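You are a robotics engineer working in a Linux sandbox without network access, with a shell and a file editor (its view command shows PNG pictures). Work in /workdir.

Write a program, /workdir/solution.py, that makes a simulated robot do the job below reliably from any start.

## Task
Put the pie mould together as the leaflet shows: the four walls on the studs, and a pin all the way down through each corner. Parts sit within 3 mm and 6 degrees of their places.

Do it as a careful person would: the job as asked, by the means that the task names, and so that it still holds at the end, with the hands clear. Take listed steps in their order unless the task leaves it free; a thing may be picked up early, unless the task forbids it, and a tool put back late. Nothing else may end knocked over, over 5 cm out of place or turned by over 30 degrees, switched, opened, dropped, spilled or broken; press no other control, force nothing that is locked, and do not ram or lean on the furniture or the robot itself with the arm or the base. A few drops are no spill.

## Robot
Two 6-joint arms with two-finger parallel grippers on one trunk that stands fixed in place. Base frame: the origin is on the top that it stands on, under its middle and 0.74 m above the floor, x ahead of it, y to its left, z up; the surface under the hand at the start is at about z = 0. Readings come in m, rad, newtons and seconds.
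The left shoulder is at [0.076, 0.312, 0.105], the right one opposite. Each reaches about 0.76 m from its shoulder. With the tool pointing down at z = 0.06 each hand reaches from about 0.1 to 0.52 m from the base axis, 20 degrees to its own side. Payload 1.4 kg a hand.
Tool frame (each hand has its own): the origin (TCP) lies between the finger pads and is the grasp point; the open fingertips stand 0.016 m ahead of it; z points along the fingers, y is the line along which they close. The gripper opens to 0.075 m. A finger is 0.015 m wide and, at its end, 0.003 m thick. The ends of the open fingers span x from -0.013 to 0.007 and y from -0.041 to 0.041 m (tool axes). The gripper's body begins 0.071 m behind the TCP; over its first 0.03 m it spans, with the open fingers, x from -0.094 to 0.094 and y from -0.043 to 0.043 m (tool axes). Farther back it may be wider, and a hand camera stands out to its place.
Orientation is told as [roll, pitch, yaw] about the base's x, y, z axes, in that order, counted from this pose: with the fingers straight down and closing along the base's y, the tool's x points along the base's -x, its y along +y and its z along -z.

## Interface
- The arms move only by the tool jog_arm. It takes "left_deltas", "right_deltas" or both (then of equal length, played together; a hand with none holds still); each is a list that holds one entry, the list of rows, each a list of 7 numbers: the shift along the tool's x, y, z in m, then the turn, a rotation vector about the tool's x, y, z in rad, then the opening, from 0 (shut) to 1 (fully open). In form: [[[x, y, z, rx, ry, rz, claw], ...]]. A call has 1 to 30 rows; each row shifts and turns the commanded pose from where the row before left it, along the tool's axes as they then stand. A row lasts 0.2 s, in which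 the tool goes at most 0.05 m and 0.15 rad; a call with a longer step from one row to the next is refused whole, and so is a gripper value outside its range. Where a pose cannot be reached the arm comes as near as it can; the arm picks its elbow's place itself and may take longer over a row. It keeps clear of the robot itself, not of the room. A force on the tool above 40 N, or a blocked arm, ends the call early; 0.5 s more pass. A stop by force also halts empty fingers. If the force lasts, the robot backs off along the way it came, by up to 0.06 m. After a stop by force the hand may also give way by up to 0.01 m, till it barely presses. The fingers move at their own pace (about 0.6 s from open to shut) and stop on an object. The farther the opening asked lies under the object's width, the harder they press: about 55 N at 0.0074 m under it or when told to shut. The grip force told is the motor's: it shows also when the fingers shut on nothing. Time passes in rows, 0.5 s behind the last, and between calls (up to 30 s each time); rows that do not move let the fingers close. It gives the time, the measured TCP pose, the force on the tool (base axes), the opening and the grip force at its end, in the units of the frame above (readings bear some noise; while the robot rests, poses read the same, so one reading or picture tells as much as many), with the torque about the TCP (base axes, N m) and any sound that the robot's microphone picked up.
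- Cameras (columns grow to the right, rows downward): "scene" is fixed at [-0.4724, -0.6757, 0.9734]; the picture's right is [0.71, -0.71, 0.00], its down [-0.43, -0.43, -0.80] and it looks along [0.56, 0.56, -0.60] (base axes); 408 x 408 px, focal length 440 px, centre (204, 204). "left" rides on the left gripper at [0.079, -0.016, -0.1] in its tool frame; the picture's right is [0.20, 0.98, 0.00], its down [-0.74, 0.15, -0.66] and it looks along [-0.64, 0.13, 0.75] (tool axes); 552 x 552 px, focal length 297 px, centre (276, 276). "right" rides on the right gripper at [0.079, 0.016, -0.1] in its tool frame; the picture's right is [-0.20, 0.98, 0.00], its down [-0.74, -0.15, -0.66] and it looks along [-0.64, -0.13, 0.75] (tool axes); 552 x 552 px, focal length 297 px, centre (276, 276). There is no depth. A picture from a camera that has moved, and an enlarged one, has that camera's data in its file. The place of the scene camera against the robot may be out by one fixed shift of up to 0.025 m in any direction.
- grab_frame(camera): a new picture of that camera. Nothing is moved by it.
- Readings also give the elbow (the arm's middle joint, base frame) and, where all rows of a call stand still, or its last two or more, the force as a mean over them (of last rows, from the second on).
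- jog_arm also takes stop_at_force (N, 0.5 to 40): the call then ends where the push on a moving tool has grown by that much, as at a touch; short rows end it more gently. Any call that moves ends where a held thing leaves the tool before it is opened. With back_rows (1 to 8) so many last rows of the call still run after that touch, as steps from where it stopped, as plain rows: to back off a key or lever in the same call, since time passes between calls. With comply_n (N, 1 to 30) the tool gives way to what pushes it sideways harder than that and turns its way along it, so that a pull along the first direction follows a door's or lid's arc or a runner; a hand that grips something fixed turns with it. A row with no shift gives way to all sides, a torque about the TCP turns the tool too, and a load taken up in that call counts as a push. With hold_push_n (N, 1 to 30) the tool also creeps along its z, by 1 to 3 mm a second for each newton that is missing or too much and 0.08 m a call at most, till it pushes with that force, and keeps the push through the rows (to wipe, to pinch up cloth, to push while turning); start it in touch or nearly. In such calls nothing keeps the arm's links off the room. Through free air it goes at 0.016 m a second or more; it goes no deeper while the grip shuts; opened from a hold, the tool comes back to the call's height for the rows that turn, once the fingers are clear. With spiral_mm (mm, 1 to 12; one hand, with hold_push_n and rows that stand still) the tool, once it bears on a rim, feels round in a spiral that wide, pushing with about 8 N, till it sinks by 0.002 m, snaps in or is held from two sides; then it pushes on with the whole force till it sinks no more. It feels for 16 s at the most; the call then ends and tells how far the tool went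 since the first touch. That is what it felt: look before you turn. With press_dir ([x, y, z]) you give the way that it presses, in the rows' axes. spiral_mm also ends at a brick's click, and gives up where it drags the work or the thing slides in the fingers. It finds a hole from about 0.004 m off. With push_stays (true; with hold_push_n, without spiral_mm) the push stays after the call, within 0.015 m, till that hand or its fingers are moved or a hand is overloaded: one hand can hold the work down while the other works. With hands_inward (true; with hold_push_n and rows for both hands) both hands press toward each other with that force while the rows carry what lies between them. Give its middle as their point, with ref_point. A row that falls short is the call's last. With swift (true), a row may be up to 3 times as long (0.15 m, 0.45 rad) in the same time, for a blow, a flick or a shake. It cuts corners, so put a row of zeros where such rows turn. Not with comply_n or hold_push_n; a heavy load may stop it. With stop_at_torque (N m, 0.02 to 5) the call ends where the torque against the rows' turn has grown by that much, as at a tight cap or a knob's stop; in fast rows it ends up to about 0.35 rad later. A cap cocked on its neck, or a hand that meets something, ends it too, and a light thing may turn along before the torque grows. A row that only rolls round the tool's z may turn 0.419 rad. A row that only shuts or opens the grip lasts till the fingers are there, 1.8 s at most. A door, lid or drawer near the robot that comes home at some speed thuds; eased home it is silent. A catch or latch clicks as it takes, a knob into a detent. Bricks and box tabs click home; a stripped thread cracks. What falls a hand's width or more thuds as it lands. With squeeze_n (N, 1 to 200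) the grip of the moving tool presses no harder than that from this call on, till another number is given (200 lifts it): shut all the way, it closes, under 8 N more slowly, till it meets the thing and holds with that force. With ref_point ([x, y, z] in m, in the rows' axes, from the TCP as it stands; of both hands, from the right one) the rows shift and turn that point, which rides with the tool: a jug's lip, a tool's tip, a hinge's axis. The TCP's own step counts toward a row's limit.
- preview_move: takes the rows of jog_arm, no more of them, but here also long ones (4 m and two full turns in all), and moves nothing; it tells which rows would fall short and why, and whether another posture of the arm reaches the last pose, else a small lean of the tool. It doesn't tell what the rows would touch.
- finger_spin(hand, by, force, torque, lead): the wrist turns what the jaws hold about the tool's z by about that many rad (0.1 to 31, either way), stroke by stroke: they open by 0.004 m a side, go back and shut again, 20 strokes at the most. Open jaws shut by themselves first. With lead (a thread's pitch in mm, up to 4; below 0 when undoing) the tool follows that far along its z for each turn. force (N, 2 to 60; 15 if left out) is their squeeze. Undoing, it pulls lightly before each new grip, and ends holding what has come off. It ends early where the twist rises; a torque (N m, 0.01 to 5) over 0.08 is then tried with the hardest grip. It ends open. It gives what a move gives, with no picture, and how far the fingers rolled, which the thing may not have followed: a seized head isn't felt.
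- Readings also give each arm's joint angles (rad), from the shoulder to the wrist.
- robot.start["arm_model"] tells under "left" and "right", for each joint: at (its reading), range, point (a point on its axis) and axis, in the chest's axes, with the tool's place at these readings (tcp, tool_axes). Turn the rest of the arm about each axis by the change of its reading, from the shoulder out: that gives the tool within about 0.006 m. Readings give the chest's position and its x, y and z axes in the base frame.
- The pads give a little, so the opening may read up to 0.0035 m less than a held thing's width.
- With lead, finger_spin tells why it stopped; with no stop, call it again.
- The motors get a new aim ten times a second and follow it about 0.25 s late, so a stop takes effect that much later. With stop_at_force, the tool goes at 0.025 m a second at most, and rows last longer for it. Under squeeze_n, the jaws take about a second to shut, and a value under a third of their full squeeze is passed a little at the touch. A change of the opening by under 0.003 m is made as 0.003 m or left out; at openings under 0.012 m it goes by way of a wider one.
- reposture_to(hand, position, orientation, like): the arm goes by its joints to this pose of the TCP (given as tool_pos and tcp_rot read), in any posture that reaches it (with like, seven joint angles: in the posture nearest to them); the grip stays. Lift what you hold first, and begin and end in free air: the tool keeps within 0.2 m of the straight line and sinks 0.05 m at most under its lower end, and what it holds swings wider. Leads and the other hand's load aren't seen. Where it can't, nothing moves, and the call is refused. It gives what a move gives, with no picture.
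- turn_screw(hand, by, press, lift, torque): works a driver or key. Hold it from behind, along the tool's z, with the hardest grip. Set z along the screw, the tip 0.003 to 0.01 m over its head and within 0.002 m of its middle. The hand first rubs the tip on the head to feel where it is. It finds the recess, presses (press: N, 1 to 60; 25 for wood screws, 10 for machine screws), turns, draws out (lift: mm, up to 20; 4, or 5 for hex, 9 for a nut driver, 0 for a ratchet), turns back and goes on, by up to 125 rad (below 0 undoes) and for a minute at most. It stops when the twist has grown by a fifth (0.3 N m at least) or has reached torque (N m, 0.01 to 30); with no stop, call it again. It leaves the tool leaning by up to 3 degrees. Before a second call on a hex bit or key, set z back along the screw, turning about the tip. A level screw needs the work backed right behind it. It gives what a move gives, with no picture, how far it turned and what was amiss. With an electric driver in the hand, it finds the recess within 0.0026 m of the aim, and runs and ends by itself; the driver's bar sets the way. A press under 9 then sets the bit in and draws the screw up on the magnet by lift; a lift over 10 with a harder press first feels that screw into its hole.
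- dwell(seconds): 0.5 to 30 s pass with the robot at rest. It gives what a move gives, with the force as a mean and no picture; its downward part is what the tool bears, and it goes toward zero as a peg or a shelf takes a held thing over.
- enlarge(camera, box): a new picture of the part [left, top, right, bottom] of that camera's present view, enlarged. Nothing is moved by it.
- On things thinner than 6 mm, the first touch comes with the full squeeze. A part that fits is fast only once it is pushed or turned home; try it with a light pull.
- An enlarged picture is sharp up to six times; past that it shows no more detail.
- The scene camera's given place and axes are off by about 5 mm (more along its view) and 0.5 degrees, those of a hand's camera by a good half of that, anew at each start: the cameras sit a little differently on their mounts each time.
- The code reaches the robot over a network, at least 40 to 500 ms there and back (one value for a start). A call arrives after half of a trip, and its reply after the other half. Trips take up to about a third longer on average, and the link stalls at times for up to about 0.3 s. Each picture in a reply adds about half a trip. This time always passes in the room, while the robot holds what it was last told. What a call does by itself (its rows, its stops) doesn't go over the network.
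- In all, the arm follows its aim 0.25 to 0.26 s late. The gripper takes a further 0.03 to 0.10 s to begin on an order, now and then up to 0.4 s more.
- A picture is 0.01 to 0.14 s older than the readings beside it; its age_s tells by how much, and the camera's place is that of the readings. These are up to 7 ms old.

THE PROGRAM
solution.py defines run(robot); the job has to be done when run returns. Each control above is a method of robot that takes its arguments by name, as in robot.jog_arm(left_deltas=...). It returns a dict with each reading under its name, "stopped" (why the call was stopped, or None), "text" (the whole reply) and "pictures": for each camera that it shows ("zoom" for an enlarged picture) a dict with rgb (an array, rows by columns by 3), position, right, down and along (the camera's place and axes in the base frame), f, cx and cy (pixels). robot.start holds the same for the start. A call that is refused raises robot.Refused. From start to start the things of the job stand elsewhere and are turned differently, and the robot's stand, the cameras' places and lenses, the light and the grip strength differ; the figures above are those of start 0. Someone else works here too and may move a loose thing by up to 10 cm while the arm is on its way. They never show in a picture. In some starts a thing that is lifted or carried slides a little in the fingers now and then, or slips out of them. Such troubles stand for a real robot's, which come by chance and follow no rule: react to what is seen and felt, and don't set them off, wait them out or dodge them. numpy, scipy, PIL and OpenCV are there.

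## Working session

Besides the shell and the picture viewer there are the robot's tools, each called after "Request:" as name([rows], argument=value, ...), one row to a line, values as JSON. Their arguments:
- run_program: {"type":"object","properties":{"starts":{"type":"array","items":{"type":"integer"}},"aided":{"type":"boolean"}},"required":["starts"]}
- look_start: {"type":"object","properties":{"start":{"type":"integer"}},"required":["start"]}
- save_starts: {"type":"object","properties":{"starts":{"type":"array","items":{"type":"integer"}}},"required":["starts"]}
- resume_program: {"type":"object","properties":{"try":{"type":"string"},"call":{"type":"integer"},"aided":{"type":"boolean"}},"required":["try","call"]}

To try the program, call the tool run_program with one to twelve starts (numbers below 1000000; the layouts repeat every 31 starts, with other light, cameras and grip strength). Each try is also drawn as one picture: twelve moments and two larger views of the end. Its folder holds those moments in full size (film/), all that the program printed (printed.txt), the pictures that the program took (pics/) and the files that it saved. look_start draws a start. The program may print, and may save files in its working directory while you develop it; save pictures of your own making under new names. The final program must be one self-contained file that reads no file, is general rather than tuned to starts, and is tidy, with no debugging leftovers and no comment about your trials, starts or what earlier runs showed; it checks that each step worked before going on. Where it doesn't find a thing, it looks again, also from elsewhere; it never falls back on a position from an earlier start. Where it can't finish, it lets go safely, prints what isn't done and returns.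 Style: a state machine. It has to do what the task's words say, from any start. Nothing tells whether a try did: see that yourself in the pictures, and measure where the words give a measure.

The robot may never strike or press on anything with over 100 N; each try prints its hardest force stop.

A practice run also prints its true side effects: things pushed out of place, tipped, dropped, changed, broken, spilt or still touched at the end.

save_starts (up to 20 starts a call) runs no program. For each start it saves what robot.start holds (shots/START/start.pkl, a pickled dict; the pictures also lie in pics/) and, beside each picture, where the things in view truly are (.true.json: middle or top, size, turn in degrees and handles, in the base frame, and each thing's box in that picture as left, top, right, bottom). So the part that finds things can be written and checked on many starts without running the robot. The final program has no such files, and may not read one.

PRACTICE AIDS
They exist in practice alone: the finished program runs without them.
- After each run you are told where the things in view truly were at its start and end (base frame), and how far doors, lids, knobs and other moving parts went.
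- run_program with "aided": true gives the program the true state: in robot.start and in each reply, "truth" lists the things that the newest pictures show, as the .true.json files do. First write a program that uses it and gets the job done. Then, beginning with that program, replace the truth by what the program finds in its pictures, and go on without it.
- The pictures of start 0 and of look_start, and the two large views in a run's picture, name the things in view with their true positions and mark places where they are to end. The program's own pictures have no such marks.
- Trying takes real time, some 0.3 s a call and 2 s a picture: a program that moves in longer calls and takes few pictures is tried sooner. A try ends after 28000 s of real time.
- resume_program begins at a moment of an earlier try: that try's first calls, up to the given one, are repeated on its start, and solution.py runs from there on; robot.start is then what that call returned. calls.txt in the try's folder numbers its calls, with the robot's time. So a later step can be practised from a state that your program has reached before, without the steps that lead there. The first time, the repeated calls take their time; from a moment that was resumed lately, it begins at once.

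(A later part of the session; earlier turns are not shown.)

Request:
run_program(starts=[200,201,202,203,204,205,206,207,208,209,210,216])

```text
start 200: the program ran to its end; ended at 683 s after 311 calls; force stops 0; side effects: none; picture: runs/034_start200/film.png
truly, at the start (base frame, m): mould floor middle [0.203, -0.04, 0.009], turned -87.0 degrees; long mould wall middle [0.308, 0.272, 0.022], turned 82.0 degrees; short mould wall middle [0.246, 0.169, 0.043], turned 122.0 degrees; mould pin middle [0.269, 0.31, 0.051], turned -90.0 degrees; mould pin middle [0.229, 0.36, 0.051], turned -90.0 degrees; long mould wall middle [0.39, -0.209, 0.043], turned -111.0 degrees; short mould wall middle [0.27, -0.217, 0.043], turned -169.0 degrees; mould pin middle [0.3, -0.354, 0.051], turned -98.0 degrees; mould pin middle [0.253, -0.398, 0.051], turned -98.0 degrees; dark mould parts board middle [0.344, -0.326, 0.021], turned -98.0 degrees; pale mould parts board middle [0.31, 0.275, 0.021], turned -90.0 degrees; mould leaflet middle [0.587, 0.315, 0.133], turned -88.0 degrees
truly, at the end (base frame, m): mould floor middle [0.203, -0.04, 0.009], turned -87.0 degrees; long mould wall middle [0.248, -0.039, 0.037], turned 92.0 degrees; short mould wall middle [0.208, -0.141, 0.037], turned 2.0 degrees; mould pin middle [0.157, 0.055, 0.053], turned 92.0 degrees; mould pin middle [0.242, 0.06, 0.053], turned 92.0 degrees; long mould wall middle [0.159, -0.043, 0.037], turned -88.0 degrees; short mould wall middle [0.199, 0.059, 0.037], turned -177.0 degrees; mould pin middle [0.25, -0.137, 0.053], turned 93.0 degrees; mould pin middle [0.165, -0.142, 0.053], turned 93.0 degrees; dark mould parts board middle [0.344, -0.326, 0.021], turned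 -98.0 degrees; pale mould parts board middle [0.31, 0.275, 0.021], turned -90.0 degrees; mould leaflet middle [0.587, 0.315, 0.133], turned -88.0 degrees
The pie mould is put together.

start 201: the program ran to its end; ended at 602 s after 315 calls; force stops 0; side effects: none; picture: runs/034_start201/film.png
truly, at the start (base frame, m): mould floor middle [0.333, 0.06, 0.009], turned -8.0 degrees; long mould wall middle [0.27, 0.545, 0.031], turned 7.0 degrees; short mould wall middle [0.226, 0.355, 0.043], turned 100.0 degrees; mould pin middle [0.28, 0.406, 0.051], turned -93.0 degrees; mould pin middle [0.242, 0.458, 0.051], turned -93.0 degrees; long mould wall middle [0.454, -0.087, 0.043], turned -161.0 degrees; short mould wall middle [0.221, -0.098, 0.043], turned -58.0 degrees; dark mould parts board middle [0.343, -0.185, 0.021], turned -94.0 degrees; pale mould parts board middle [0.318, 0.368, 0.021], turned -93.0 degrees; mould leaflet middle [0.596, 0.363, 0.133], turned -89.0 degrees; press leaflet middle [0.135, -0.319, -0.179], turned 180.0 degrees
truly, at the end (base frame, m): mould floor middle [0.333, 0.06, 0.009], turned -8.0 degrees; long mould wall middle [0.327, 0.017, 0.037], turned -8.0 degrees; short mould wall middle [0.432, 0.047, 0.037], turned 83.0 degrees; mould pin middle [0.229, 0.031, 0.053], turned 172.0 degrees; mould pin middle [0.241, 0.116, 0.053], turned 172.0 degrees; long mould wall middle [0.339, 0.104, 0.037], turned 172.0 degrees; short mould wall middle [0.233, 0.074, 0.037], turned -98.0 degrees; mould pin middle [0.437, 0.089, 0.053], turned -8.0 degrees; mould pin middle [0.426, 0.005, 0.053], turned -8.0 degrees; pale mould parts board middle [0.318, 0.368, 0.021], turned -93.0 degrees; dark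 mould parts board middle [0.343, -0.185, 0.021], turned -94.0 degrees; mould leaflet middle [0.596, 0.363, 0.133], turned -89.0 degrees; press leaflet middle [0.135, -0.319, -0.179], turned 180.0 degrees
The pie mould is put together.

start 202: the program ran to its end; ended at 558 s after 290 calls; force stops 0; side effects: none; picture: runs/034_start202/film.png
truly, at the start (base frame, m): mould floor middle [0.255, 0.042, 0.009], turned -83.0 degrees; long mould wall middle [0.308, 0.448, 0.043], turned -78.0 degrees; short mould wall middle [0.408, 0.203, 0.043], turned 22.0 degrees; long mould wall middle [0.459, -0.192, 0.043], turned -63.0 degrees; short mould wall middle [0.227, -0.238, 0.043], turned 92.0 degrees; dark mould parts board middle [0.331, -0.279, 0.021], turned -86.0 degrees; pale mould parts board middle [0.292, 0.323, 0.021], turned -89.0 degrees; mould leaflet middle [0.647, 0.327, 0.133], turned -80.0 degrees; press leaflet middle [0.135, -0.369, -0.179], turned 180.0 degrees
truly, at the end (base frame, m): mould floor middle [0.255, 0.042, 0.009], turned -83.0 degrees; long mould wall middle [0.298, 0.047, 0.037], turned 97.0 degrees; short mould wall middle [0.267, -0.058, 0.037], turned 6.0 degrees; mould pin middle [0.201, 0.134, 0.053], turned 97.0 degrees; mould pin middle [0.285, 0.145, 0.053], turned 97.0 degrees; long mould wall middle [0.211, 0.036, 0.037], turned -83.0 degrees; short mould wall middle [0.243, 0.141, 0.037], turned -173.0 degrees; mould pin middle [0.224, -0.062, 0.053], turned 97.0 degrees; mould pin middle [0.309, -0.052, 0.053], turned 97.0 degrees; pale mould parts board middle [0.291, 0.323, 0.021], turned -89.0 degrees; dark mould parts board middle [0.331, -0.279, 0.021], turned -86.0 degrees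; press leaflet middle [0.135, -0.369, -0.179], turned 180.0 degrees
The pie mould is put together.

start 203: the program ran to its end; ended at 697 s after 304 calls; force stops 0; side effects: none; picture: runs/034_start203/film.png
truly, at the start (base frame, m): mould floor middle [0.338, 0.178, 0.009], turned -173.0 degrees; long mould wall middle [0.218, 0.641, 0.031], turned 7.0 degrees; short mould wall middle [0.38, 0.439, 0.043], turned -95.0 degrees; mould pin middle [0.262, 0.516, 0.051], turned -92.0 degrees; mould pin middle [0.225, 0.567, 0.051], turned -92.0 degrees; long mould wall middle [0.175, -0.076, 0.043], turned 14.0 degrees; short mould wall middle [0.441, -0.122, 0.043], turned 7.0 degrees; mould pin middle [0.247, -0.224, 0.051], turned -85.0 degrees; dark mould parts board middle [0.32, -0.134, 0.021], turned -85.0 degrees; pale mould parts board middle [0.301, 0.478, 0.021], turned -92.0 degrees; mould leaflet middle [0.596, 0.522, 0.133], turned -94.0 degrees; press leaflet middle [0.135, -0.219, -0.179], turned 180.0 degrees
truly, at the end (base frame, m): mould floor middle [0.338, 0.178, 0.009], turned -173.0 degrees; long mould wall middle [0.344, 0.134, 0.037], turned 7.0 degrees; short mould wall middle [0.437, 0.19, 0.037], turned 97.0 degrees; mould pin middle [0.245, 0.123, 0.053], turned -173.0 degrees; mould pin middle [0.235, 0.208, 0.053], turned -173.0 degrees; long mould wall middle [0.332, 0.222, 0.037], turned -173.0 degrees; short mould wall middle [0.238, 0.165, 0.037], turned -83.0 degrees; mould pin middle [0.441, 0.147, 0.053], turned 6.0 degrees; mould pin middle [0.43, 0.232, 0.053], turned 8.0 degrees; pale mould parts board middle [0.301, 0.478, 0.021], turned -92.0 degrees; dark mould parts board middle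 [0.32, -0.134, 0.021], turned -85.0 degrees; mould leaflet middle [0.596, 0.522, 0.133], turned -94.0 degrees
truly, parts that move: blue gift box right front ear turns from 90 (shut) to 0 (open) degrees: -0 at the start, -0 to -0 on the way, -0 at the end
The pie mould is put together.

start 204: the program ran to its end; ended at 754 s after 366 calls; force stops 0; side effects: none; picture: runs/034_start204/film.png
truly, at the start (base frame, m): mould floor middle [0.277, -0.027, 0.009], turned 31.0 degrees; long mould wall middle [0.402, 0.32, 0.043], turned 92.0 degrees; short mould wall middle [0.241, 0.213, 0.043], turned -86.0 degrees; mould pin middle [0.258, 0.306, 0.051], turned -86.0 degrees; mould pin middle [0.214, 0.353, 0.051], turned -86.0 degrees; long mould wall middle [0.314, -0.327, 0.043], turned 102.0 degrees; short mould wall middle [0.479, -0.248, 0.01], turned -98.0 degrees; pale mould parts board middle [0.301, 0.273, 0.021], turned -86.0 degrees; dark mould parts board middle [0.302, -0.313, 0.021], turned -78.0 degrees; mould leaflet middle [0.626, 0.312, 0.133], turned -74.0 degrees
truly, at the end (base frame, m): mould floor middle [0.277, -0.027, 0.009], turned 31.0 degrees; long mould wall middle [0.299, -0.065, 0.037], turned 31.0 degrees; short mould wall middle [0.191, -0.079, 0.037], turned -59.0 degrees; mould pin middle [0.338, 0.06, 0.053], turned -149.0 degrees; mould pin middle [0.17, -0.041, 0.053], turned 31.0 degrees; long mould wall middle [0.253, 0.011, 0.037], turned -149.0 degrees; short mould wall middle [0.362, 0.025, 0.037], turned 121.0 degrees; mould pin middle [0.214, -0.115, 0.053], turned 31.0 degrees; mould pin middle [0.383, -0.013, 0.053], turned 31.0 degrees; pale mould parts board middle [0.301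, 0.273, 0.021], turned -86.0 degrees; dark mould parts board middle [0.302, -0.313, 0.021], turned -78.0 degrees; press leaflet middle [0.135, -0.419, -0.179], turned 180.0 degrees
truly, parts that move: blue gift box front wall turns from 90 (shut) to 0 (open) degrees: 0 at the start, 0 to 0 on the way, 0 at the end
The pie mould is put together.

start 205: the program ran to its end; ended at 695 s after 372 calls; force stops 0; side effects: none; picture: runs/034_start205/film.png
truly, at the start (base frame, m): mould floor middle [0.29, 0.023, 0.009], turned -172.0 degrees; long mould wall middle [0.422, 0.328, 0.043], turned 110.0 degrees; short mould wall middle [0.202, 0.168, 0.038], turned -90.0 degrees; long mould wall middle [0.48, -0.192, 0.039], turned 80.0 degrees; short mould wall middle [0.36, -0.178, 0.043], turned -124.0 degrees; dark mould parts board middle [0.326, -0.272, 0.021], turned -82.0 degrees; pale mould parts board middle [0.31, 0.325, 0.021], turned -90.0 degrees; mould leaflet middle [0.648, 0.339, 0.133], turned -88.0 degrees
truly, at the end (base frame, m): mould floor middle [0.29, 0.023, 0.009], turned -172.0 degrees; long mould wall middle [0.283, 0.068, 0.037], turned -172.0 degrees; short mould wall middle [0.389, 0.037, 0.037], turned 98.0 degrees; mould pin middle [0.186, 0.052, 0.053], turned -172.0 degrees; mould pin middle [0.381, 0.079, 0.053], turned -171.0 degrees; long mould wall middle [0.297, -0.021, 0.037], turned 8.0 degrees; short mould wall middle [0.191, 0.009, 0.037], turned -81.0 degrees; mould pin middle [0.199, -0.034, 0.053], turned 8.0 degrees; mould pin middle [0.394, -0.005, 0.053], turned 8.0 degrees; pale mould parts board middle [0.31, 0.325, 0.021], turned -90.0 degrees; dark mould parts board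 middle [0.326, -0.272, 0.021], turned -82.0 degrees
Setback in lower: the long wall does not go down.
The pie mould is put together.

start 206: the program ran to its end; ended at 634 s after 319 calls; force stops 0; side effects: none; picture: runs/034_start206/film.png
truly, at the start (base frame, m): mould floor middle [0.387, -0.081, 0.009], turned 179.0 degrees; long mould wall middle [0.368, 0.347, 0.043], turned 84.0 degrees; short mould wall middle [0.353, 0.152, 0.043], turned 156.0 degrees; mould pin middle [0.272, 0.315, 0.051], turned -96.0 degrees; mould pin middle [0.238, 0.369, 0.051], turned -96.0 degrees; long mould wall middle [0.368, -0.404, 0.043], turned -14.0 degrees; short mould wall middle [0.331, -0.262, 0.043], turned -112.0 degrees; mould pin middle [0.281, -0.335, 0.051], turned -90.0 degrees; mould pin middle [0.242, -0.385, 0.051], turned -90.0 degrees; dark mould parts board middle [0.322, -0.3, 0.021], turned -90.0 degrees; pale mould parts board middle [0.309, 0.276, 0.021], turned -96.0 degrees; mould leaflet middle [0.609, 0.307, 0.133], turned -95.0 degrees
truly, at the end (base frame, m): mould floor middle [0.387, -0.081, 0.009], turned 179.0 degrees; long mould wall middle [0.387, -0.037, 0.037], turned 179.0 degrees; short mould wall middle [0.487, -0.082, 0.037], turned 89.0 degrees; mould pin middle [0.289, -0.037, 0.053], turned 179.0 degrees; mould pin middle [0.486, -0.04, 0.053], turned 179.0 degrees; long mould wall middle [0.386, -0.126, 0.037], turned -1.0 degrees; short mould wall middle [0.286, -0.079, 0.037], turned -90.0 degrees; mould pin middle [0.287, -0.123, 0.053], turned -1.0 degrees; mould pin middle [0.485, -0.125, 0.053], turned -1.0 degrees; dark mould parts board middle [0.322, -0.3, 0.021], turned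 -90.0 degrees; pale mould parts board middle [0.309, 0.276, 0.021], turned -96.0 degrees
The pie mould is put together.

start 207: the program ran to its end; ended at 612 s after 334 calls; force stops 0; side effects: none; picture: runs/034_start207/film.png
truly, at the start (base frame, m): mould floor middle [0.411, 0.047, 0.009], turned -4.0 degrees; long mould wall middle [0.324, 0.439, 0.043], turned -89.0 degrees; short mould wall middle [0.276, 0.191, 0.031], turned 76.0 degrees; mould pin middle [0.267, 0.404, 0.051], turned -87.0 degrees; mould pin middle [0.224, 0.452, 0.051], turned -87.0 degrees; long mould wall middle [0.457, -0.28, 0.043], turned -169.0 degrees; short mould wall middle [0.397, -0.17, 0.043], turned -81.0 degrees; mould pin middle [0.342, -0.231, 0.051], turned -87.0 degrees; mould pin middle [0.305, -0.284, 0.051], turned -87.0 degrees; dark mould parts board middle [0.38, -0.195, 0.021], turned -87.0 degrees; pale mould parts board middle [0.309, 0.37, 0.021], turned -87.0 degrees; mould leaflet middle [0.593, 0.377, 0.133], turned -91.0 degrees; gift box leaflet middle [0.034, 0.4, -0.179], turned -90.0 degrees; press leaflet middle [0.135, -0.319, -0.179], turned 180.0 degrees
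truly, at the end (base frame, m): mould floor middle [0.411, 0.047, 0.009], turned -4.0 degrees; long mould wall middle [0.407, 0.002, 0.037], turned -4.0 degrees; short mould wall middle [0.51, 0.039, 0.037], turned 86.0 degrees; mould pin middle [0.316, 0.096, 0.053], turned 176.0 degrees; mould pin middle [0.513, 0.082, 0.053], turned 176.0 degrees; long mould wall middle [0.415, 0.091, 0.037], turned 176.0 degrees; short mould wall middle [0.31, 0.054, 0.037], turned -94.0 degrees; mould pin middle [0.506, -0.003, 0.053], turned 176.0 degrees; mould pin middle [0.309, 0.01, 0.053], turned -4.0 degrees; pale mould parts board middle [0.309, 0.37, 0.021], turned -87.0 degrees; dark mould parts board middle [0.38, -0.195, 0.021], turned -87.0 degrees; mould leaflet middle [0.593, 0.377, 0.133], turned -91.0 degrees
truly, parts that move: blue gift box right front ear turns from 90 (shut) to 0 (open) degrees: -0 at the start, -0 to -0 on the way, -0 at the end
The pie mould is put together.

start 208: the program ran to its end; ended at 672 s after 340 calls; force stops 0; side effects: none; picture: runs/034_start208/film.png
truly, at the start (base frame, m): mould floor middle [0.405, 0.13, 0.009], turned -164.0 degrees; long mould wall middle [0.39, 0.522, 0.043], turned 119.0 degrees; short mould wall middle [0.205, 0.374, 0.043], turned -112.0 degrees; mould pin middle [0.254, 0.497, 0.051], turned -84.0 degrees; mould pin middle [0.209, 0.543, 0.051], turned -84.0 degrees; long mould wall middle [0.463, -0.09, 0.042], turned 141.0 degrees; short mould wall middle [0.176, -0.157, 0.043], turned -160.0 degrees; mould pin middle [0.268, -0.163, 0.051], turned -88.0 degrees; mould pin middle [0.229, -0.214, 0.051], turned -88.0 degrees; dark mould parts board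 middle [0.307, -0.128, 0.021], turned -88.0 degrees; pale mould parts board middle [0.298, 0.465, 0.021], turned -84.0 degrees; mould leaflet middle [0.637, 0.463, 0.133], turned -94.0 degrees; press leaflet middle [0.135, -0.219, -0.179], turned 180.0 degrees
truly, at the end (base frame, m): mould floor middle [0.405, 0.13, 0.009], turned -164.0 degrees; long mould wall middle [0.417, 0.087, 0.037], turned 15.0 degrees; short mould wall middle [0.501, 0.157, 0.037], turned 105.0 degrees; mould pin middle [0.322, 0.061, 0.053], turned -165.0 degrees; mould pin middle [0.298, 0.144, 0.053], turned -164.0 degrees; long mould wall middle [0.393, 0.173, 0.037], turned -164.0 degrees; short mould wall middle [0.308, 0.103, 0.037], turned -74.0 degrees; mould pin middle [0.512, 0.115, 0.053], turned 15.0 degrees; mould pin middle [0.489, 0.198, 0.053], turned 15.0 degrees; pale mould parts board middle [0.298, 0.465, 0.021], turned -84.0 degrees; dark mould parts board middle [0.307, -0.128, 0.021], turned -89.0 degrees
truly, parts that move: blue gift box front wall turns from 90 (shut) to 0 (open) degrees: 0 at the start, 0 to 0 on the way, 0 at the end
Setback in line_up: the pin or the mould has moved.
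Setback in set_aside: there is no room to put the pin down.
Setback in line_up: the pin or the mould has moved.
The pie mould is put together.

start 209: the program ran to its end; ended at 935 s after 402 calls; force stops 0; side effects: none; picture: runs/034_start209/film.png
truly, at the start (base frame, m): mould floor middle [0.297, 0.194, 0.009], turned -176.0 degrees; long mould wall middle [0.335, 0.467, 0.043], turned 101.0 degrees; short mould wall middle [0.222, 0.451, 0.043], turned -77.0 degrees; mould pin middle [0.27, 0.511, 0.051], turned -90.0 degrees; mould pin middle [0.23, 0.561, 0.051], turned -90.0 degrees; long mould wall middle [0.469, -0.051, 0.043], turned 73.0 degrees; short mould wall middle [0.131, -0.215, 0.01], turned 89.0 degrees; dark mould parts board middle [0.327, -0.131, 0.021], turned -96.0 degrees; pale mould parts board middle [0.31, 0.475, 0.021], turned -90.0 degrees
truly, at the end (base frame, m): mould floor middle [0.297, 0.194, 0.009], turned -176.0 degrees; long mould wall middle [0.293, 0.239, 0.037], turned -176.0 degrees; short mould wall middle [0.396, 0.201, 0.037], turned 94.0 degrees; mould pin middle [0.202, 0.145, 0.053], turned -176.0 degrees; mould pin middle [0.195, 0.23, 0.053], turned -176.0 degrees; long mould wall middle [0.3, 0.15, 0.037], turned 4.0 degrees; short mould wall middle [0.197, 0.187, 0.037], turned -85.0 degrees; mould pin middle [0.398, 0.159, 0.053], turned 4.0 degrees; mould pin middle [0.392, 0.244, 0.053], turned 5.0 degrees; pale mould parts board middle [0.31, 0.475, 0.021], turned -90.0 degrees; dark mould parts board middle [0.326, -0.131, 0.021], turned -96.0 degrees
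Setback in line_up: stopped in row 12 (right hand): the held thing left the tool; the commanded pose is now the measured one.
Setback in recover: the long wall is not where it was.
The pie mould is put together.

start 210: the program ran to its end; ended at 655 s after 318 calls; force stops 0; side effects: none; picture: runs/034_start210/film.png
truly, at the start (base frame, m): mould floor middle [0.238, 0.063, 0.009], turned 109.0 degrees; long mould wall middle [0.356, 0.367, 0.043], turned -92.0 degrees; short mould wall middle [0.308, 0.33, 0.043], turned -87.0 degrees; mould pin middle [0.266, 0.406, 0.051], turned -92.0 degrees; mould pin middle [0.228, 0.457, 0.051], turned -92.0 degrees; long mould wall middle [0.351, -0.311, 0.043], turned 86.0 degrees; short mould wall middle [0.187, -0.216, 0.043], turned 156.0 degrees; dark mould parts board middle [0.312, -0.244, 0.021], turned -88.0 degrees; pale mould parts board middle [0.305, 0.368, 0.021], turned -92.0 degrees; mould leaflet middle [0.607, 0.353, 0.133], turned -99.0 degrees
truly, at the end (base frame, m): mould floor middle [0.238, 0.063, 0.009], turned 109.0 degrees; long mould wall middle [0.28, 0.077, 0.037], turned 109.0 degrees; short mould wall middle [0.27, -0.032, 0.037], turned 19.0 degrees; mould pin middle [0.246, 0.17, 0.053], turned 110.0 degrees; mould pin middle [0.164, 0.142, 0.053], turned 109.0 degrees; long mould wall middle [0.195, 0.048, 0.037], turned -71.0 degrees; short mould wall middle [0.205, 0.158, 0.037], turned -161.0 degrees; mould pin middle [0.31, -0.017, 0.053], turned -71.0 degrees; mould pin middle [0.229, -0.045, 0.053], turned 110.0 degrees; pale mould parts board middle [0.305, 0.368, 0.021], turned -92.0 degrees; dark mould parts board middle [0.312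, -0.244, 0.021], turned -88.0 degrees; mould leaflet middle [0.607, 0.353, 0.133], turned -99.0 degrees
Setback in lower: the long wall does not go down.
The pie mould is put together.

start 216: the program ran to its end; ended at 672 s after 350 calls; force stops 0; side effects: none; picture: runs/034_start216/film.png
truly, at the start (base frame, m): mould floor middle [0.209, -0.063, 0.009], turned -21.0 degrees; long mould wall middle [0.372, 0.27, 0.043], turned -94.0 degrees; short mould wall middle [0.445, 0.232, 0.043], turned 91.0 degrees; mould pin middle [0.285, 0.313, 0.051], turned -94.0 degrees; mould pin middle [0.248, 0.366, 0.051], turned -94.0 degrees; long mould wall middle [0.488, -0.182, 0.004], turned 122.0 degrees; short mould wall middle [0.426, -0.406, 0.043], turned 95.0 degrees; mould pin middle [0.254, -0.372, 0.051], turned -91.0 degrees; pale mould parts board middle [0.322, 0.274, 0.021], turned -94.0 degrees; dark mould parts board middle [0.295, -0.339, 0.021], turned -91.0 degrees; mould leaflet middle [0.65, 0.281, 0.133], turned -81.0 degrees
truly, at the end (base frame, m): mould floor middle [0.209, -0.063, 0.009], turned -21.0 degrees; long mould wall middle [0.224, -0.021, 0.037], turned 159.0 degrees; short mould wall middle [0.302, -0.098, 0.037], turned 69.0 degrees; mould pin middle [0.131, 0.013, 0.053], turned 160.0 degrees; mould pin middle [0.316, -0.058, 0.053], turned 160.0 degrees; long mould wall middle [0.193, -0.105, 0.037], turned -21.0 degrees; short mould wall middle [0.115, -0.028, 0.037], turned -110.0 degrees; mould pin middle [0.285, -0.138, 0.053], turned -21.0 degrees; mould pin middle [0.101, -0.069, 0.053], turned 160.0 degrees; dark mould parts board middle [0.295, -0.339, 0.021], turned -91.0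 degrees; pale mould parts board middle [0.322, 0.274, 0.021], turned -94.0 degrees
truly, parts that move: blue gift box right front ear turns from 90 (shut) to 0 (open) degrees: -0 at the start, -0 to -0 on the way, -0 at the end
The pie mould is put together.
```

```bash
cd /workdir; ls runs/034_start208; cat dev/dbg.py; cat dev/ov.py | head -40; for s in 205 210 208; do echo == $s; grep -n -i -B12 -A8 "recover" runs/034_start$s/log.txt | cut -c1-200 | head -120; done
```

```text
calls.txt
dump.pkl
film
film.png
log.txt
pics
printed.txt
solution.py


# ---- development logging
import pickle, time, traceback
LOG=open('log.txt','w');DUMP=[];CLOCK=[0.];TR={}
def log(*a):print('%6.1f'%CLOCK[0],*a,file=LOG,flush=True)
def tw(T):return ' '.join('%.1f'%v for v in to_twist(T)/[MM,MM,MM,DEG,DEG,DEG])
def nm(b):return NAMES[b.shape].replace('mould ','').replace(' wall','')+str(b.block[0]//6-8)
def key(sh):return [k for k in NAMES].index(sh)
def wrap(cls,name,after=None,before=None):
    f=getattr(cls,name)
    def g(*a,**k):
        x=before(*a,**k) if before else None
        r=f(*a,**k)
        if after:after(r,x,*a,**k)
        return r
    g.__name__=name;setattr(cls,name,g)
PNG=[None];wrap(Rig,'picture',lambda r,x,*a:PNG.__setitem__(0,cv2.imencode('.png',np.uint8(r['rgb']))[1]))
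def _cap(v,x,sc,arm,points=None):
    v.n=len(DUMP);DUMP.append(dict(png=PNG[0],f=v.f,c=v.centre+.5,free=cv2.imencode('.png',v.free)[1],arm=arm.name,state=v.state,t=CLOCK[0],truth=TR.get('t'),obs=[]))
wrap(Scene,'capture',_cap)
def _ob0(sc,v,b,slack=None):return b.pose,v.arm.camera.pose,sc.belief.doubt(v.arm.camera,b),[(key(o.shape),o.pose) for o in sc.besides(b)],[(key(o.shape),o.local) for o in sc.fitted()]
QUIET=[False]
def _ob(f,x,sc,v,b,slack=None):
    DUMP[v.n]['obs'].append(dict(shape=key(b.shape),prior=x[0],cam=x[1],cov=x[2],screens=x[3],fitted=x[4],pose=f.pose,q=f.quality,n=f.count,slack=slack,held=isinstance(b.parent,Arm)))
    if not QUIET[0]:log('   v%d %s x%.1f %s q%.2f n%d%s d[%s]'%(v.n,v.arm.name[0],v.f/297,nm(b),f.quality,f.count,'' if f.seen else ' UNSEEN',tw(inv(x[0])@f.pose)),('hold[%s]'%tw(b.local@JOB.step.grip.pose)) if isinstance(b.parent,Arm) else '')
wrap(Scene,'observe',_ob,_ob0)
def _d1(r,x,sc,*a,**k):
    QUIET[0]=False
    for b in sc.bodies:log('   found',nm(b),corners(b).mean(0).round(3),'yaw %.0f tilt %.0f'%(heading(b.pose)/DEG,np.arctan2(b.pose[2,1],b.pose[2,2])/DEG),b.slot,'on',b.parent and nm(b.parent))
wrap(Scene,'discover',_d1,lambda *a,**k:QUIET.__setitem__(0,True))
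def _ti(r,x,rig,reply):
    CLOCK[0]=reply['time_s'];rig.last=reply
    if reply['stopped']:log('   STOP',reply['stopped'])
wrap(Rig,'_take_in',_ti)
def _gl(r,x,rig,arm,T,*a,**k):log('   glide',arm.name[0],'miss',((arm.pose-T)[:3,3]*1000).round(1),'%.1fdeg'%(size_of(inv(T)@arm.pose)[1]/DEG),'F',np.round(rig.last[arm.name+'_contact_force']))
wrap(Rig,'glide',_gl)
wrap(Job,'grasp',None,lambda j,arm,part,g:log('  grasp',arm.name,nm(part),'grip[%s]'%tw(g.pose),g.opening,'up' if g.upright else 'gnd' if g.grounded else 'flange'))
wrap(Rig,'grip',lambda r,x,rig,arm,o,**k:log('   grip',arm.name[0],o,'->',rig.last[arm.name+'_grip_width'],rig.last[arm.name+'_gripper_force']))
wrap(Planner,'turning',lambda r,x,p,pin:log('  turning none') if not r else log('  turning',nm(pin),'spin %.0f'%(heading(pin.local)/DEG),r[0].name,'grip[%s]'%tw(r[1].pose),r[1].opening,'by %.0f'%(r[2]/DEG)))
wrap(Planner,'route',lambda r,x,p,arm,goal:log('   route',arm.name[0],len(r),goal.round(2)))
def _so(r,x,sc,part,holder,places,*a):
    if holder.shape is FLOOR and not QUIET[0]:T=inv(holder.pose)@part.pose;S=min(places,key=lambda S:norm((S-T)[:3,3]));log('   berth',nm(part),r,tw(inv(S)@T))
wrap(Scene,'berth',_so)
_fs=fit_shape;LF=[None]
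def fit_shape(*a):LF[0]=_fs(*a);return LF[0]
def _sits(r,x,sc,v,p):
    f=LF[0];log('   sits v%d'%v.n,nm(p),r,'q%.2f n%d d[%s] spin %.0f'%(f.quality,f.count,tw(inv(p.pose)@f.pose),heading(p.local)/DEG))
    DUMP[v.n]['obs'].append(dict(shape=key(p.shape),prior=p.pose,cam=v.pose,cov=None,screens=[(key(o.shape),o.pose) for o in sc.besides(p)],fitted=[],pose=f.pose,q=f.quality,n=f.count,slack=None,held=False))
wrap(Scene,'sits',_sits)
def _st(name):
    def b(j):
        s=j.step;log(name.upper(),*([nm(s.part),s.arm.name,'slot',s.slot,'cost %.1f'%s.cost,'grip[%s]'%tw(s.grip.pose),s.grip.opening] if s and name in('fetch','line_up','hand_over','set_aside') else []))
    return b
for _n in('survey','fetch','hand_over','set_aside','line_up','lower','check','turn_ring','inspect','recover','give_up','finish'):wrap(Job,_n,None,_st(_n))
_print=print
def print(*a,**k):
    if 'file' not in k:log('PRINT',*a)
    _print(*a,**k)
class Proxy:
    def __init__(s,r):s.r=r;s.start=r.start;s.Refused=r.Refused;s.n=0
    def __getattr__(s,name):
        def call(**k):
            r=getattr(s.r,name)(**k);s.n+=1;TR['t']=r.get('truth')
            if 'sound' in r.get('text','').lower() or 'hear' in r.get('text','').lower():log('   SOUND',[l for l in r['text'].splitlines() if 'sound' in l.lower() or 'hear' in l.lower()])
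            return r
        return call
def run(robot):
    global JOB
    JOB=Job(Proxy(robot))
    try:JOB.run()
    except Exception:log(traceback.format_exc());_print(traceback.format_exc()[-600:])
    finally:
        log('cpu',time.process_time());pickle.dump(DUMP,open('dump.pkl','wb'))
exec(open('/workdir/dev/lib.py').read())
# ov.py cols run:view[r|p] ...
ims=[];lab=[];D={}
for a in sys.argv[2:]:
    r,vs=a.split(':');D=loadrun(r.replace('.','_start'))
    for x in vs.split(','):ims.append(overlay(D[int(x.rstrip('rp'))],1,'prior' if 'p' in x else 'pose','r' not in x));lab.append(r+':'+x)
mont(ims,int(sys.argv[1]),'/workdir/tmp/a.png',lab)
== 205
55- 108.7    v22 r x2.6 floor0 q0.64 n226 d[0.1 -0.2 -0.0 -0.1 0.0 -0.0] 
56- 108.7    v22 r x2.6 long5 q0.64 n169 d[-0.5 0.5 -0.3 0.1 0.6 0.1] hold[0.6 0.2 -1.2 -1.2 -0.0 0.8]
57- 108.7    v23 l x1.0 floor0 q0.90 n146 d[-0.3 -0.1 0.1 -0.1 0.2 -0.1] 
58- 108.7    v23 l x1.0 long5 q0.57 n69 d[0.4 -0.1 -0.1 0.1 -0.3 -0.0] hold[0.6 0.2 -1.0 -1.2 -0.2 0.8]
59- 111.2    glide l miss [-0.4 -0.4  0. ] 0.3deg F [ 1.  0. -2.]
60- 111.2    v24 r x2.5 floor0 q0.65 n235 d[-0.0 -0.1 0.2 -0.0 0.1 0.1] 
61- 111.2    v24 r x2.5 long5 q0.63 n170 d[-0.1 0.1 -0.1 0.0 0.3 0.0] hold[0.5 0.2 -0.9 -1.2 0.0 0.8]
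62- 111.2    v25 l x1.0 floor0 q0.90 n145 d[-0.2 -0.1 0.1 -0.0 0.1 -0.1] 
63- 111.2    v25 l x1.0 long5 q0.61 n69 d[0.4 0.0 -0.1 0.1 -0.4 -0.0] hold[0.5 0.2 -0.9 -1.2 -0.3 0.8]
64- 111.2 LOWER
65- 114.8    glide l miss [-0.4 -0.1 12.9] 1.0deg F [0. 1. 4.]
66- 114.8 PRINT Setback in lower: the long wall does not go down.
67: 114.8 RECOVER
68- 114.8    route r 1 [-0.8  -0.5   1.85  1.45 -0.   -0.  ]
69- 121.5    glide l miss [-0.  -0.3 -1.1] 0.0deg F [-1.  3. -4.]
70- 121.5    v26 l x1.0 long5 q0.74 n68 d[-0.9 0.1 0.1 -0.4 -0.0 0.0] hold[1.3 0.2 -1.4 0.3 -0.3 -0.1]
71- 121.5 LINE_UP long5 left slot 0 cost 0.7 grip[-4.1 0.4 52.5 0.0 165.0 0.0] 0.034
72- 121.5    route l 1 [-0.8   0.17  1.61  1.22 -0.17 -0.99]
73- 123.1    v27 l x1.0 floor0 q0.91 n151 d[0.4 1.0 0.2 0.1 -0.1 0.1] 
74- 123.1    v27 l x1.0 long5 q0.75 n67 d[-0.2 0.1 -0.6 -0.1 0.2 0.0] hold[1.5 0.3 -1.2 0.4 -0.2 -0.1]
75- 125.4    glide l miss [-1.4  1.6 -4.2] 1.0deg F [-2.  5. -5.]
== 210
81- 169.1    v29 r x2.9 long6 q0.67 n170 d[-3.4 -1.4 1.7 -0.4 2.3 0.9] hold[0.4 0.9 -1.7 -1.3 0.8 0.3]
82- 169.1    v30 l x1.0 floor0 q0.67 n164 d[0.7 0.5 -0.3 0.3 0.0 0.2] 
83- 169.1    v30 l x1.0 long6 q0.59 n54 d[0.1 0.3 -0.2 0.2 -0.1 -0.0] hold[1.0 1.1 -1.2 -1.3 0.8 0.2]
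84- 172.1    glide l miss [-1.7  0.3 -2.1] 0.4deg F [-2.  2. -3.]
85- 173.4    glide l miss [-0.3 -0.   0.2] 0.1deg F [ 0. -2. -2.]
86- 173.4    v31 r x2.9 floor0 q0.71 n271 d[0.0 -0.1 -0.1 -0.0 0.1 -0.1] 
87- 173.4    v31 r x2.9 long6 q0.66 n175 d[-0.1 -0.7 -0.2 -0.5 0.2 0.1] hold[0.9 1.1 -1.1 -1.3 1.0 0.1]
88- 173.4    v32 l x1.0 floor0 q0.68 n184 d[0.0 -0.3 -0.1 0.2 0.0 0.2] 
89- 173.4    v32 l x1.0 long6 q0.60 n55 d[0.1 0.3 -0.0 0.2 -0.1 -0.0] hold[0.8 1.1 -1.1 -1.3 0.9 0.1]
90- 173.4 LOWER
91- 177.3    glide l miss [-1.5  0.5 13.3] 0.2deg F [ 0. -1.  9.]
92- 177.3 PRINT Setback in lower: the long wall does not go down.
93: 177.3 RECOVER
94- 177.3    route r 1 [-0.8  -0.5   1.85  1.45 -0.   -0.  ]
95- 184.1    glide l miss [ 0.1  0.1 -0.4] 0.2deg F [-1.  0. -3.]
96- 184.1    v33 l x1.0 long6 q0.73 n56 d[-0.1 0.7 -0.1 -0.1 0.1 0.1] hold[0.6 0.5 -1.5 -0.0 0.9 -0.1]
97- 184.1 LINE_UP long6 left slot 1 cost 0.7 grip[-4.1 0.4 52.5 0.0 165.0 0.0] 0.034
98- 184.1    route l 1 [-0.78  0.05  1.73  1.12  0.18  0.45]
99- 186.1    v34 l x1.0 floor0 q0.62 n203 d[0.3 0.7 0.8 0.1 0.1 -0.1] 
100- 186.1    v34 l x1.0 long6 q0.71 n62 d[-0.0 0.2 -1.3 -0.3 0.1 0.1] hold[0.8 0.7 -0.9 0.1 0.8 -0.2]
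101- 189.0    glide l miss [-2.5  3.  -4.6] 1.1deg F [-2.  1. -3.]
== 208
278- 391.2    glide l miss [-1.  -0.4 -2. ] 0.2deg F [ 2. -1.  1.]
279- 392.4    glide l miss [-0.1 -0.6 -0.2] 0.2deg F [ 1. -2. -0.]
280- 392.4    route r 1 [ 0.16  0.57  1.57  0.41 -1.25  1.09]
281- 398.4    v73 r x3.2 floor0 q0.55 n345 d[-0.6 1.3 1.4 0.1 -0.0 -0.2] 
282- 398.4    v73 r x3.2 short5 q0.66 n159 d[0.1 0.1 0.1 0.1 0.0 -0.3] 
283- 398.4    v73 r x3.2 long7 q0.51 n119 d[0.2 0.0 0.1 0.0 0.1 0.1] 
284- 398.4    v73 r x3.2 pin9 q0.64 n52 d[2.5 0.4 0.2 0.1 -37.1 0.1] hold[-4.6 -0.1 -1.4 0.2 37.8 -0.1]
285- 398.4    v74 l x1.0 floor0 q0.49 n178 d[-0.2 -0.2 0.0 0.1 -0.1 -0.1] 
286- 398.4    v74 l x1.0 short5 q0.48 n125 d[0.1 0.1 -0.0 0.1 0.0 -0.1] 
287- 398.4    v74 l x1.0 long7 q0.51 n29 d[-0.1 0.1 0.1 -0.1 0.1 0.1] 
288- 398.4    v74 l x1.0 pin9 q0.29 n73 UNSEEN d[-11.9 0.1 -10.8 0.5 -0.1 -0.2] hold[-4.6 -0.1 -1.4 0.2 37.8 -0.1]
289- 398.4 PRINT Setback in line_up: the pin or the mould has moved.
290: 398.4 RECOVER
291- 398.4    route r 1 [-0.8  -0.5   1.85  1.45 -0.   -0.  ]
292- 404.8    v75 l x1.0 pin9 q0.47 n50 d[-1.6 1.0 0.8 1.4 4.6 -0.1] hold[-4.9 -0.8 -0.4 0.6 33.8 -1.0]
293- 404.8 SET_ASIDE pin9 left slot 2 cost 1.4 grip[7.8 0.0 8.4 166.3 0.0 -68.9] 0.026
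294- 404.8 PRINT Setback in set_aside: there is no room to put the pin down.
295: 404.8 RECOVER
296- 404.8    v76 l x1.0 pin9 q0.57 n50 d[-1.4 0.5 0.8 2.0 3.0 0.0] hold[-5.3 -0.4 0.3 0.7 30.8 -1.3]
297- 404.8 LINE_UP pin9 left slot 2 cost 1.4 grip[7.8 0.0 8.4 166.3 0.0 -68.9] 0.026
298- 404.8    route l 2 [-0.07  0.29  1.76  0.11  1.14  0.55]
299- 412.0    v77 l x1.0 floor0 q0.00 n0 UNSEEN d[0.0 0.0 -0.0 0.0 -0.0 0.0] 
300- 412.0    v77 l x1.0 short5 q0.00 n0 UNSEEN d[-0.0 0.0 0.0 -0.0 0.0 -0.0] 
301- 412.0    v77 l x1.0 long7 q0.00 n0 UNSEEN d[0.0 0.0 0.0 -0.0 0.0 -0.0] 
302- 412.0    v77 l x1.0 pin9 q0.60 n51 d[1.0 -0.2 -0.4 0.7 1.0 0.0] hold[-4.8 -0.2 -0.3 0.9 30.0 -1.6]
303- 414.4    glide l miss [-2.2 -0.4 -2.6] 0.4deg F [ 1.  0. -1.]
304- 415.9    glide l miss [-1.  -0.7 -0.5] 0.2deg F [3. 1. 1.]
305- 417.1    glide l miss [-0.3  0.3 -0.4] 0.2deg F [0. 0. 1.]
306- 417.1    route r 1 [ 0.25  0.22  2.04 -0.04 -0.78  1.47]
307- 422.7    v78 r x2.7 floor0 q0.58 n335 d[-0.0 1.4 1.2 -0.0 0.1 -0.1] 
308- 422.7    v78 r x2.7 short5 q0.69 n153 d[0.1 0.1 0.0 0.2 -0.1 -0.0] 
309- 422.7    v78 r x2.7 long7 q0.61 n115 d[0.1 -0.2 0.1 0.2 -0.0 -0.2] 
310- 422.7    v78 r x2.7 pin9 q0.70 n50 d[-1.3 1.1 0.3 0.6 33.9 -1.2] hold[0.7 -0.2 -0.8 1.3 -3.7 -1.3]
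311- 422.7    v79 l x1.4 floor0 q0.63 n41 d[0.7 0.0 -0.6 -0.0 -0.3 -0.1] 
312- 422.7    v79 l x1.4 short5 q0.63 n34 d[0.2 0.0 0.1 0.0 -0.0 -0.1] 
313- 422.7    v79 l x1.4 long7 q0.84 n9 UNSEEN d[0.0 -0.0 -0.1 0.0 -0.1 0.0] 
314- 422.7    v79 l x1.4 pin9 q0.45 n55 d[5.5 -0.3 1.7 -1.1 -2.2 0.3] hold[3.6 -0.1 -6.3 0.5 -1.8 -0.9]
315- 422.7 PRINT Setback in line_up: the pin or the mould has moved.
316: 422.7 RECOVER
317- 422.7    route r 1 [-0.8  -0.5   1.85  1.45 -0.   -0.  ]
318- 428.3    v80 l x1.0 pin9 q0.62 n52 d[2.2 0.6 0.8 0.0 -3.2 -0.1] hold[3.7 -0.4 -7.4 0.0 0.5 0.1]
319- 428.3 LINE_UP pin9 left slot 2 cost 1.4 grip[7.8 0.0 8.4 166.3 0.0 -68.9] 0.026
320- 428.3    route l 2 [-0.52  0.39  1.28  0.81 -0.52 -0.67]
321- 434.3    v81 l x1.0 floor0 q0.61 n134 d[0.1 -0.7 0.6 -0.1 -0.1 -0.2] 
322- 434.3    v81 l x1.0 short5 q0.62 n117 d[0.0 0.1 -0.0 0.0 0.1 0.1] 
323- 434.3    v81 l x1.0 long7 q0.00 n0 UNSEEN d[-0.0 -0.0 0.1 0.0 0.0 -0.1] 
324- 434.3    v81 l x1.0 pin9 q0.71 n52 d[-0.3 -0.1 -0.1 0.1 -1.0 -0.0] hold[3.5 -0.4 -7.2 0.1 1.2 0.1]
```

```bash
cd /workdir; sed -n 262,282p runs/034_start208/log.txt | cut -c1-200; python dev/ov.py 4 034.208:73r,73,73p,74,75,78r,78,80 && echo ok
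```

```text
 361.5    grip l 0 -> 0.0034 57.9
 365.9    glide l miss [-0.8 -0.4 -5.5] 0.8deg F [ 1. -2. -0.]
 367.7    glide l miss [-1.3 -0.2  0.5] 0.3deg F [ 3. -4.  2.]
 372.2    glide l miss [-0.4  0.1 -6. ] 0.8deg F [ 2. -2.  1.]
 374.0    glide l miss [-2.3 -1.1  0.5] 0.4deg F [ 4. -5.  2.]
 378.5    glide l miss [-0.8  0.2 -5.8] 0.7deg F [ 1. -2.  0.]
 380.6    glide l miss [-1.5  0.2 -4.9] 0.5deg F [-1.  3. -1.]
 380.6    v71 l x1.4 pin9 q0.59 n53 d[2.0 0.2 1.1 0.1 -0.5 -0.1] hold[0.2 -0.1 -1.3 0.1 0.3 0.0]
 380.6 LINE_UP pin9 left slot 2 cost 1.4 grip[7.8 0.0 8.4 166.3 0.0 -68.9] 0.026
 380.6    route l 1 [-0.53  0.38  1.28  0.83 -0.52 -0.7 ]
 386.3    v72 l x1.0 floor0 q0.57 n151 d[1.3 1.6 0.4 0.1 -0.1 -0.0] 
 386.3    v72 l x1.0 short5 q0.59 n126 d[0.0 0.2 -0.2 0.1 -0.1 -0.1] 
 386.3    v72 l x1.0 long7 q0.51 n7 UNSEEN d[0.0 -0.1 0.0 0.0 0.0 0.1] 
 386.3    v72 l x1.0 pin9 q0.66 n52 d[1.5 0.0 0.3 0.3 -1.1 -0.1] hold[0.5 -0.1 -2.0 0.2 0.9 -0.1]
 388.5    glide l miss [-1.2  0.  -5. ] 0.5deg F [-4.  2. -2.]
 389.7    glide l miss [-0.5 -0.8 -0.7] 0.2deg F [-0. -2.  0.]
 391.2    glide l miss [-1.  -0.4 -2. ] 0.2deg F [ 2. -1.  1.]
 392.4    glide l miss [-0.1 -0.6 -0.2] 0.2deg F [ 1. -2. -0.]
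 392.4    route r 1 [ 0.16  0.57  1.57  0.41 -1.25  1.09]
 398.4    v73 r x3.2 floor0 q0.55 n345 d[-0.6 1.3 1.4 0.1 -0.0 -0.2] 
 398.4    v73 r x3.2 short5 q0.66 n159 d[0.1 0.1 0.1 0.1 0.0 -0.3] 
ok
```

View /workdir/tmp/a.png

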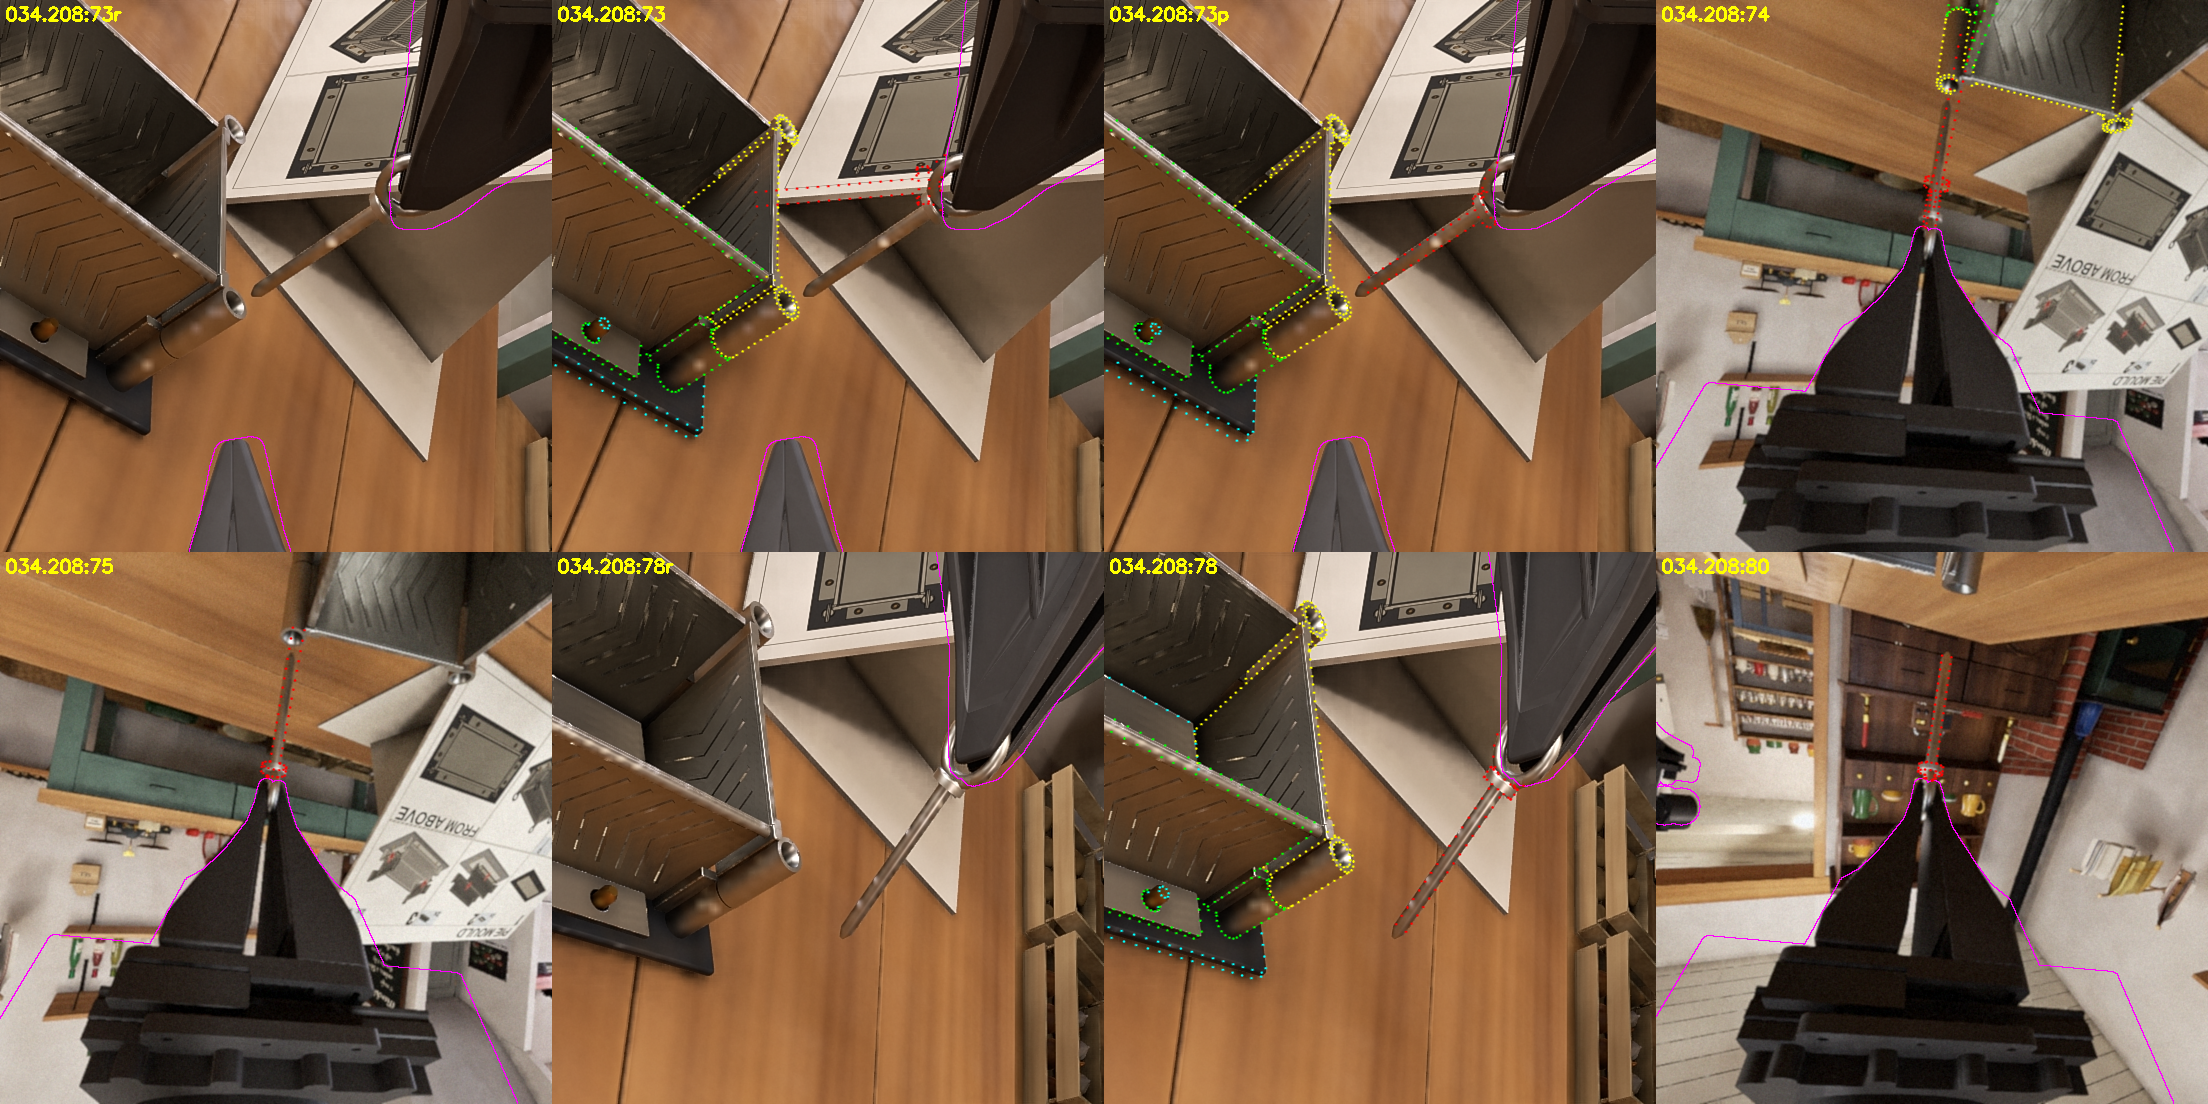

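```bash
cd /workdir; cat runs/034_start208/printed.txt | cut -c1-300 | head; ls runs/034_start208/film; for s in 200 201 202 203 204 205 206 207 208 209 210 216; do echo $s $(grep -c UNSEEN runs/034_start$s/log.txt) $(grep cpu runs/034_start$s/log.txt) $(grep -c SOUND runs/034_start$s/log.txt) $(grep -o -E " (SET_ASIDE|HAND_OVER|TURN_RING|SURVEY|INSPECT)" runs/034_start$s/log.txt | sort | uniq -c | tr -s ' \n' ' '); done; grep -h SOUND runs/034_start*/log.txt | cut -c1-200 | head
```

```text
Setback in line_up: the pin or the mould has moved.
Setback in set_aside: there is no room to put the pin down.
Setback in line_up: the pin or the mould has moved.
The pie mould is put together.
00_0s.png
01_31s.png
02_82s.png
03_105s.png
04_139s.png
05_172s.png
06_220s.png
07_285s.png
08_355s.png
09_447s.png
10_552s.png
11_672s.png
200 0 683.1 cpu 184.076807048 0 1 HAND_OVER 2 INSPECT 1 SURVEY
201 2 602.2 cpu 161.899894575 0 2 INSPECT 1 SURVEY
202 0 558.1 cpu 168.545682079 0 2 INSPECT 1 SURVEY
203 1 696.8 cpu 164.225836045 0 2 INSPECT 1 SURVEY
204 2 754.3 cpu 198.567400164 0 1 HAND_OVER 2 INSPECT 1 SET_ASIDE 1 SURVEY
205 0 695.4 cpu 221.946203587 0 3 INSPECT 1 SET_ASIDE 1 SURVEY
206 5 633.5 cpu 149.291241536 0 2 INSPECT 1 SET_ASIDE 1 SURVEY
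207 5 611.9 cpu 182.341697685 0 2 INSPECT 1 SURVEY
208 9 672.1 cpu 215.378136646 0 3 INSPECT 1 SET_ASIDE 1 SURVEY
209 3 934.5 cpu 188.87077203 0 2 HAND_OVER 3 INSPECT 2 SURVEY
210 4 654.8 cpu 156.25270459 0 3 INSPECT 1 SURVEY
216 0 671.8 cpu 202.727290607 0 1 HAND_OVER 2 INSPECT 1 SURVEY 2 TURN_RING
```

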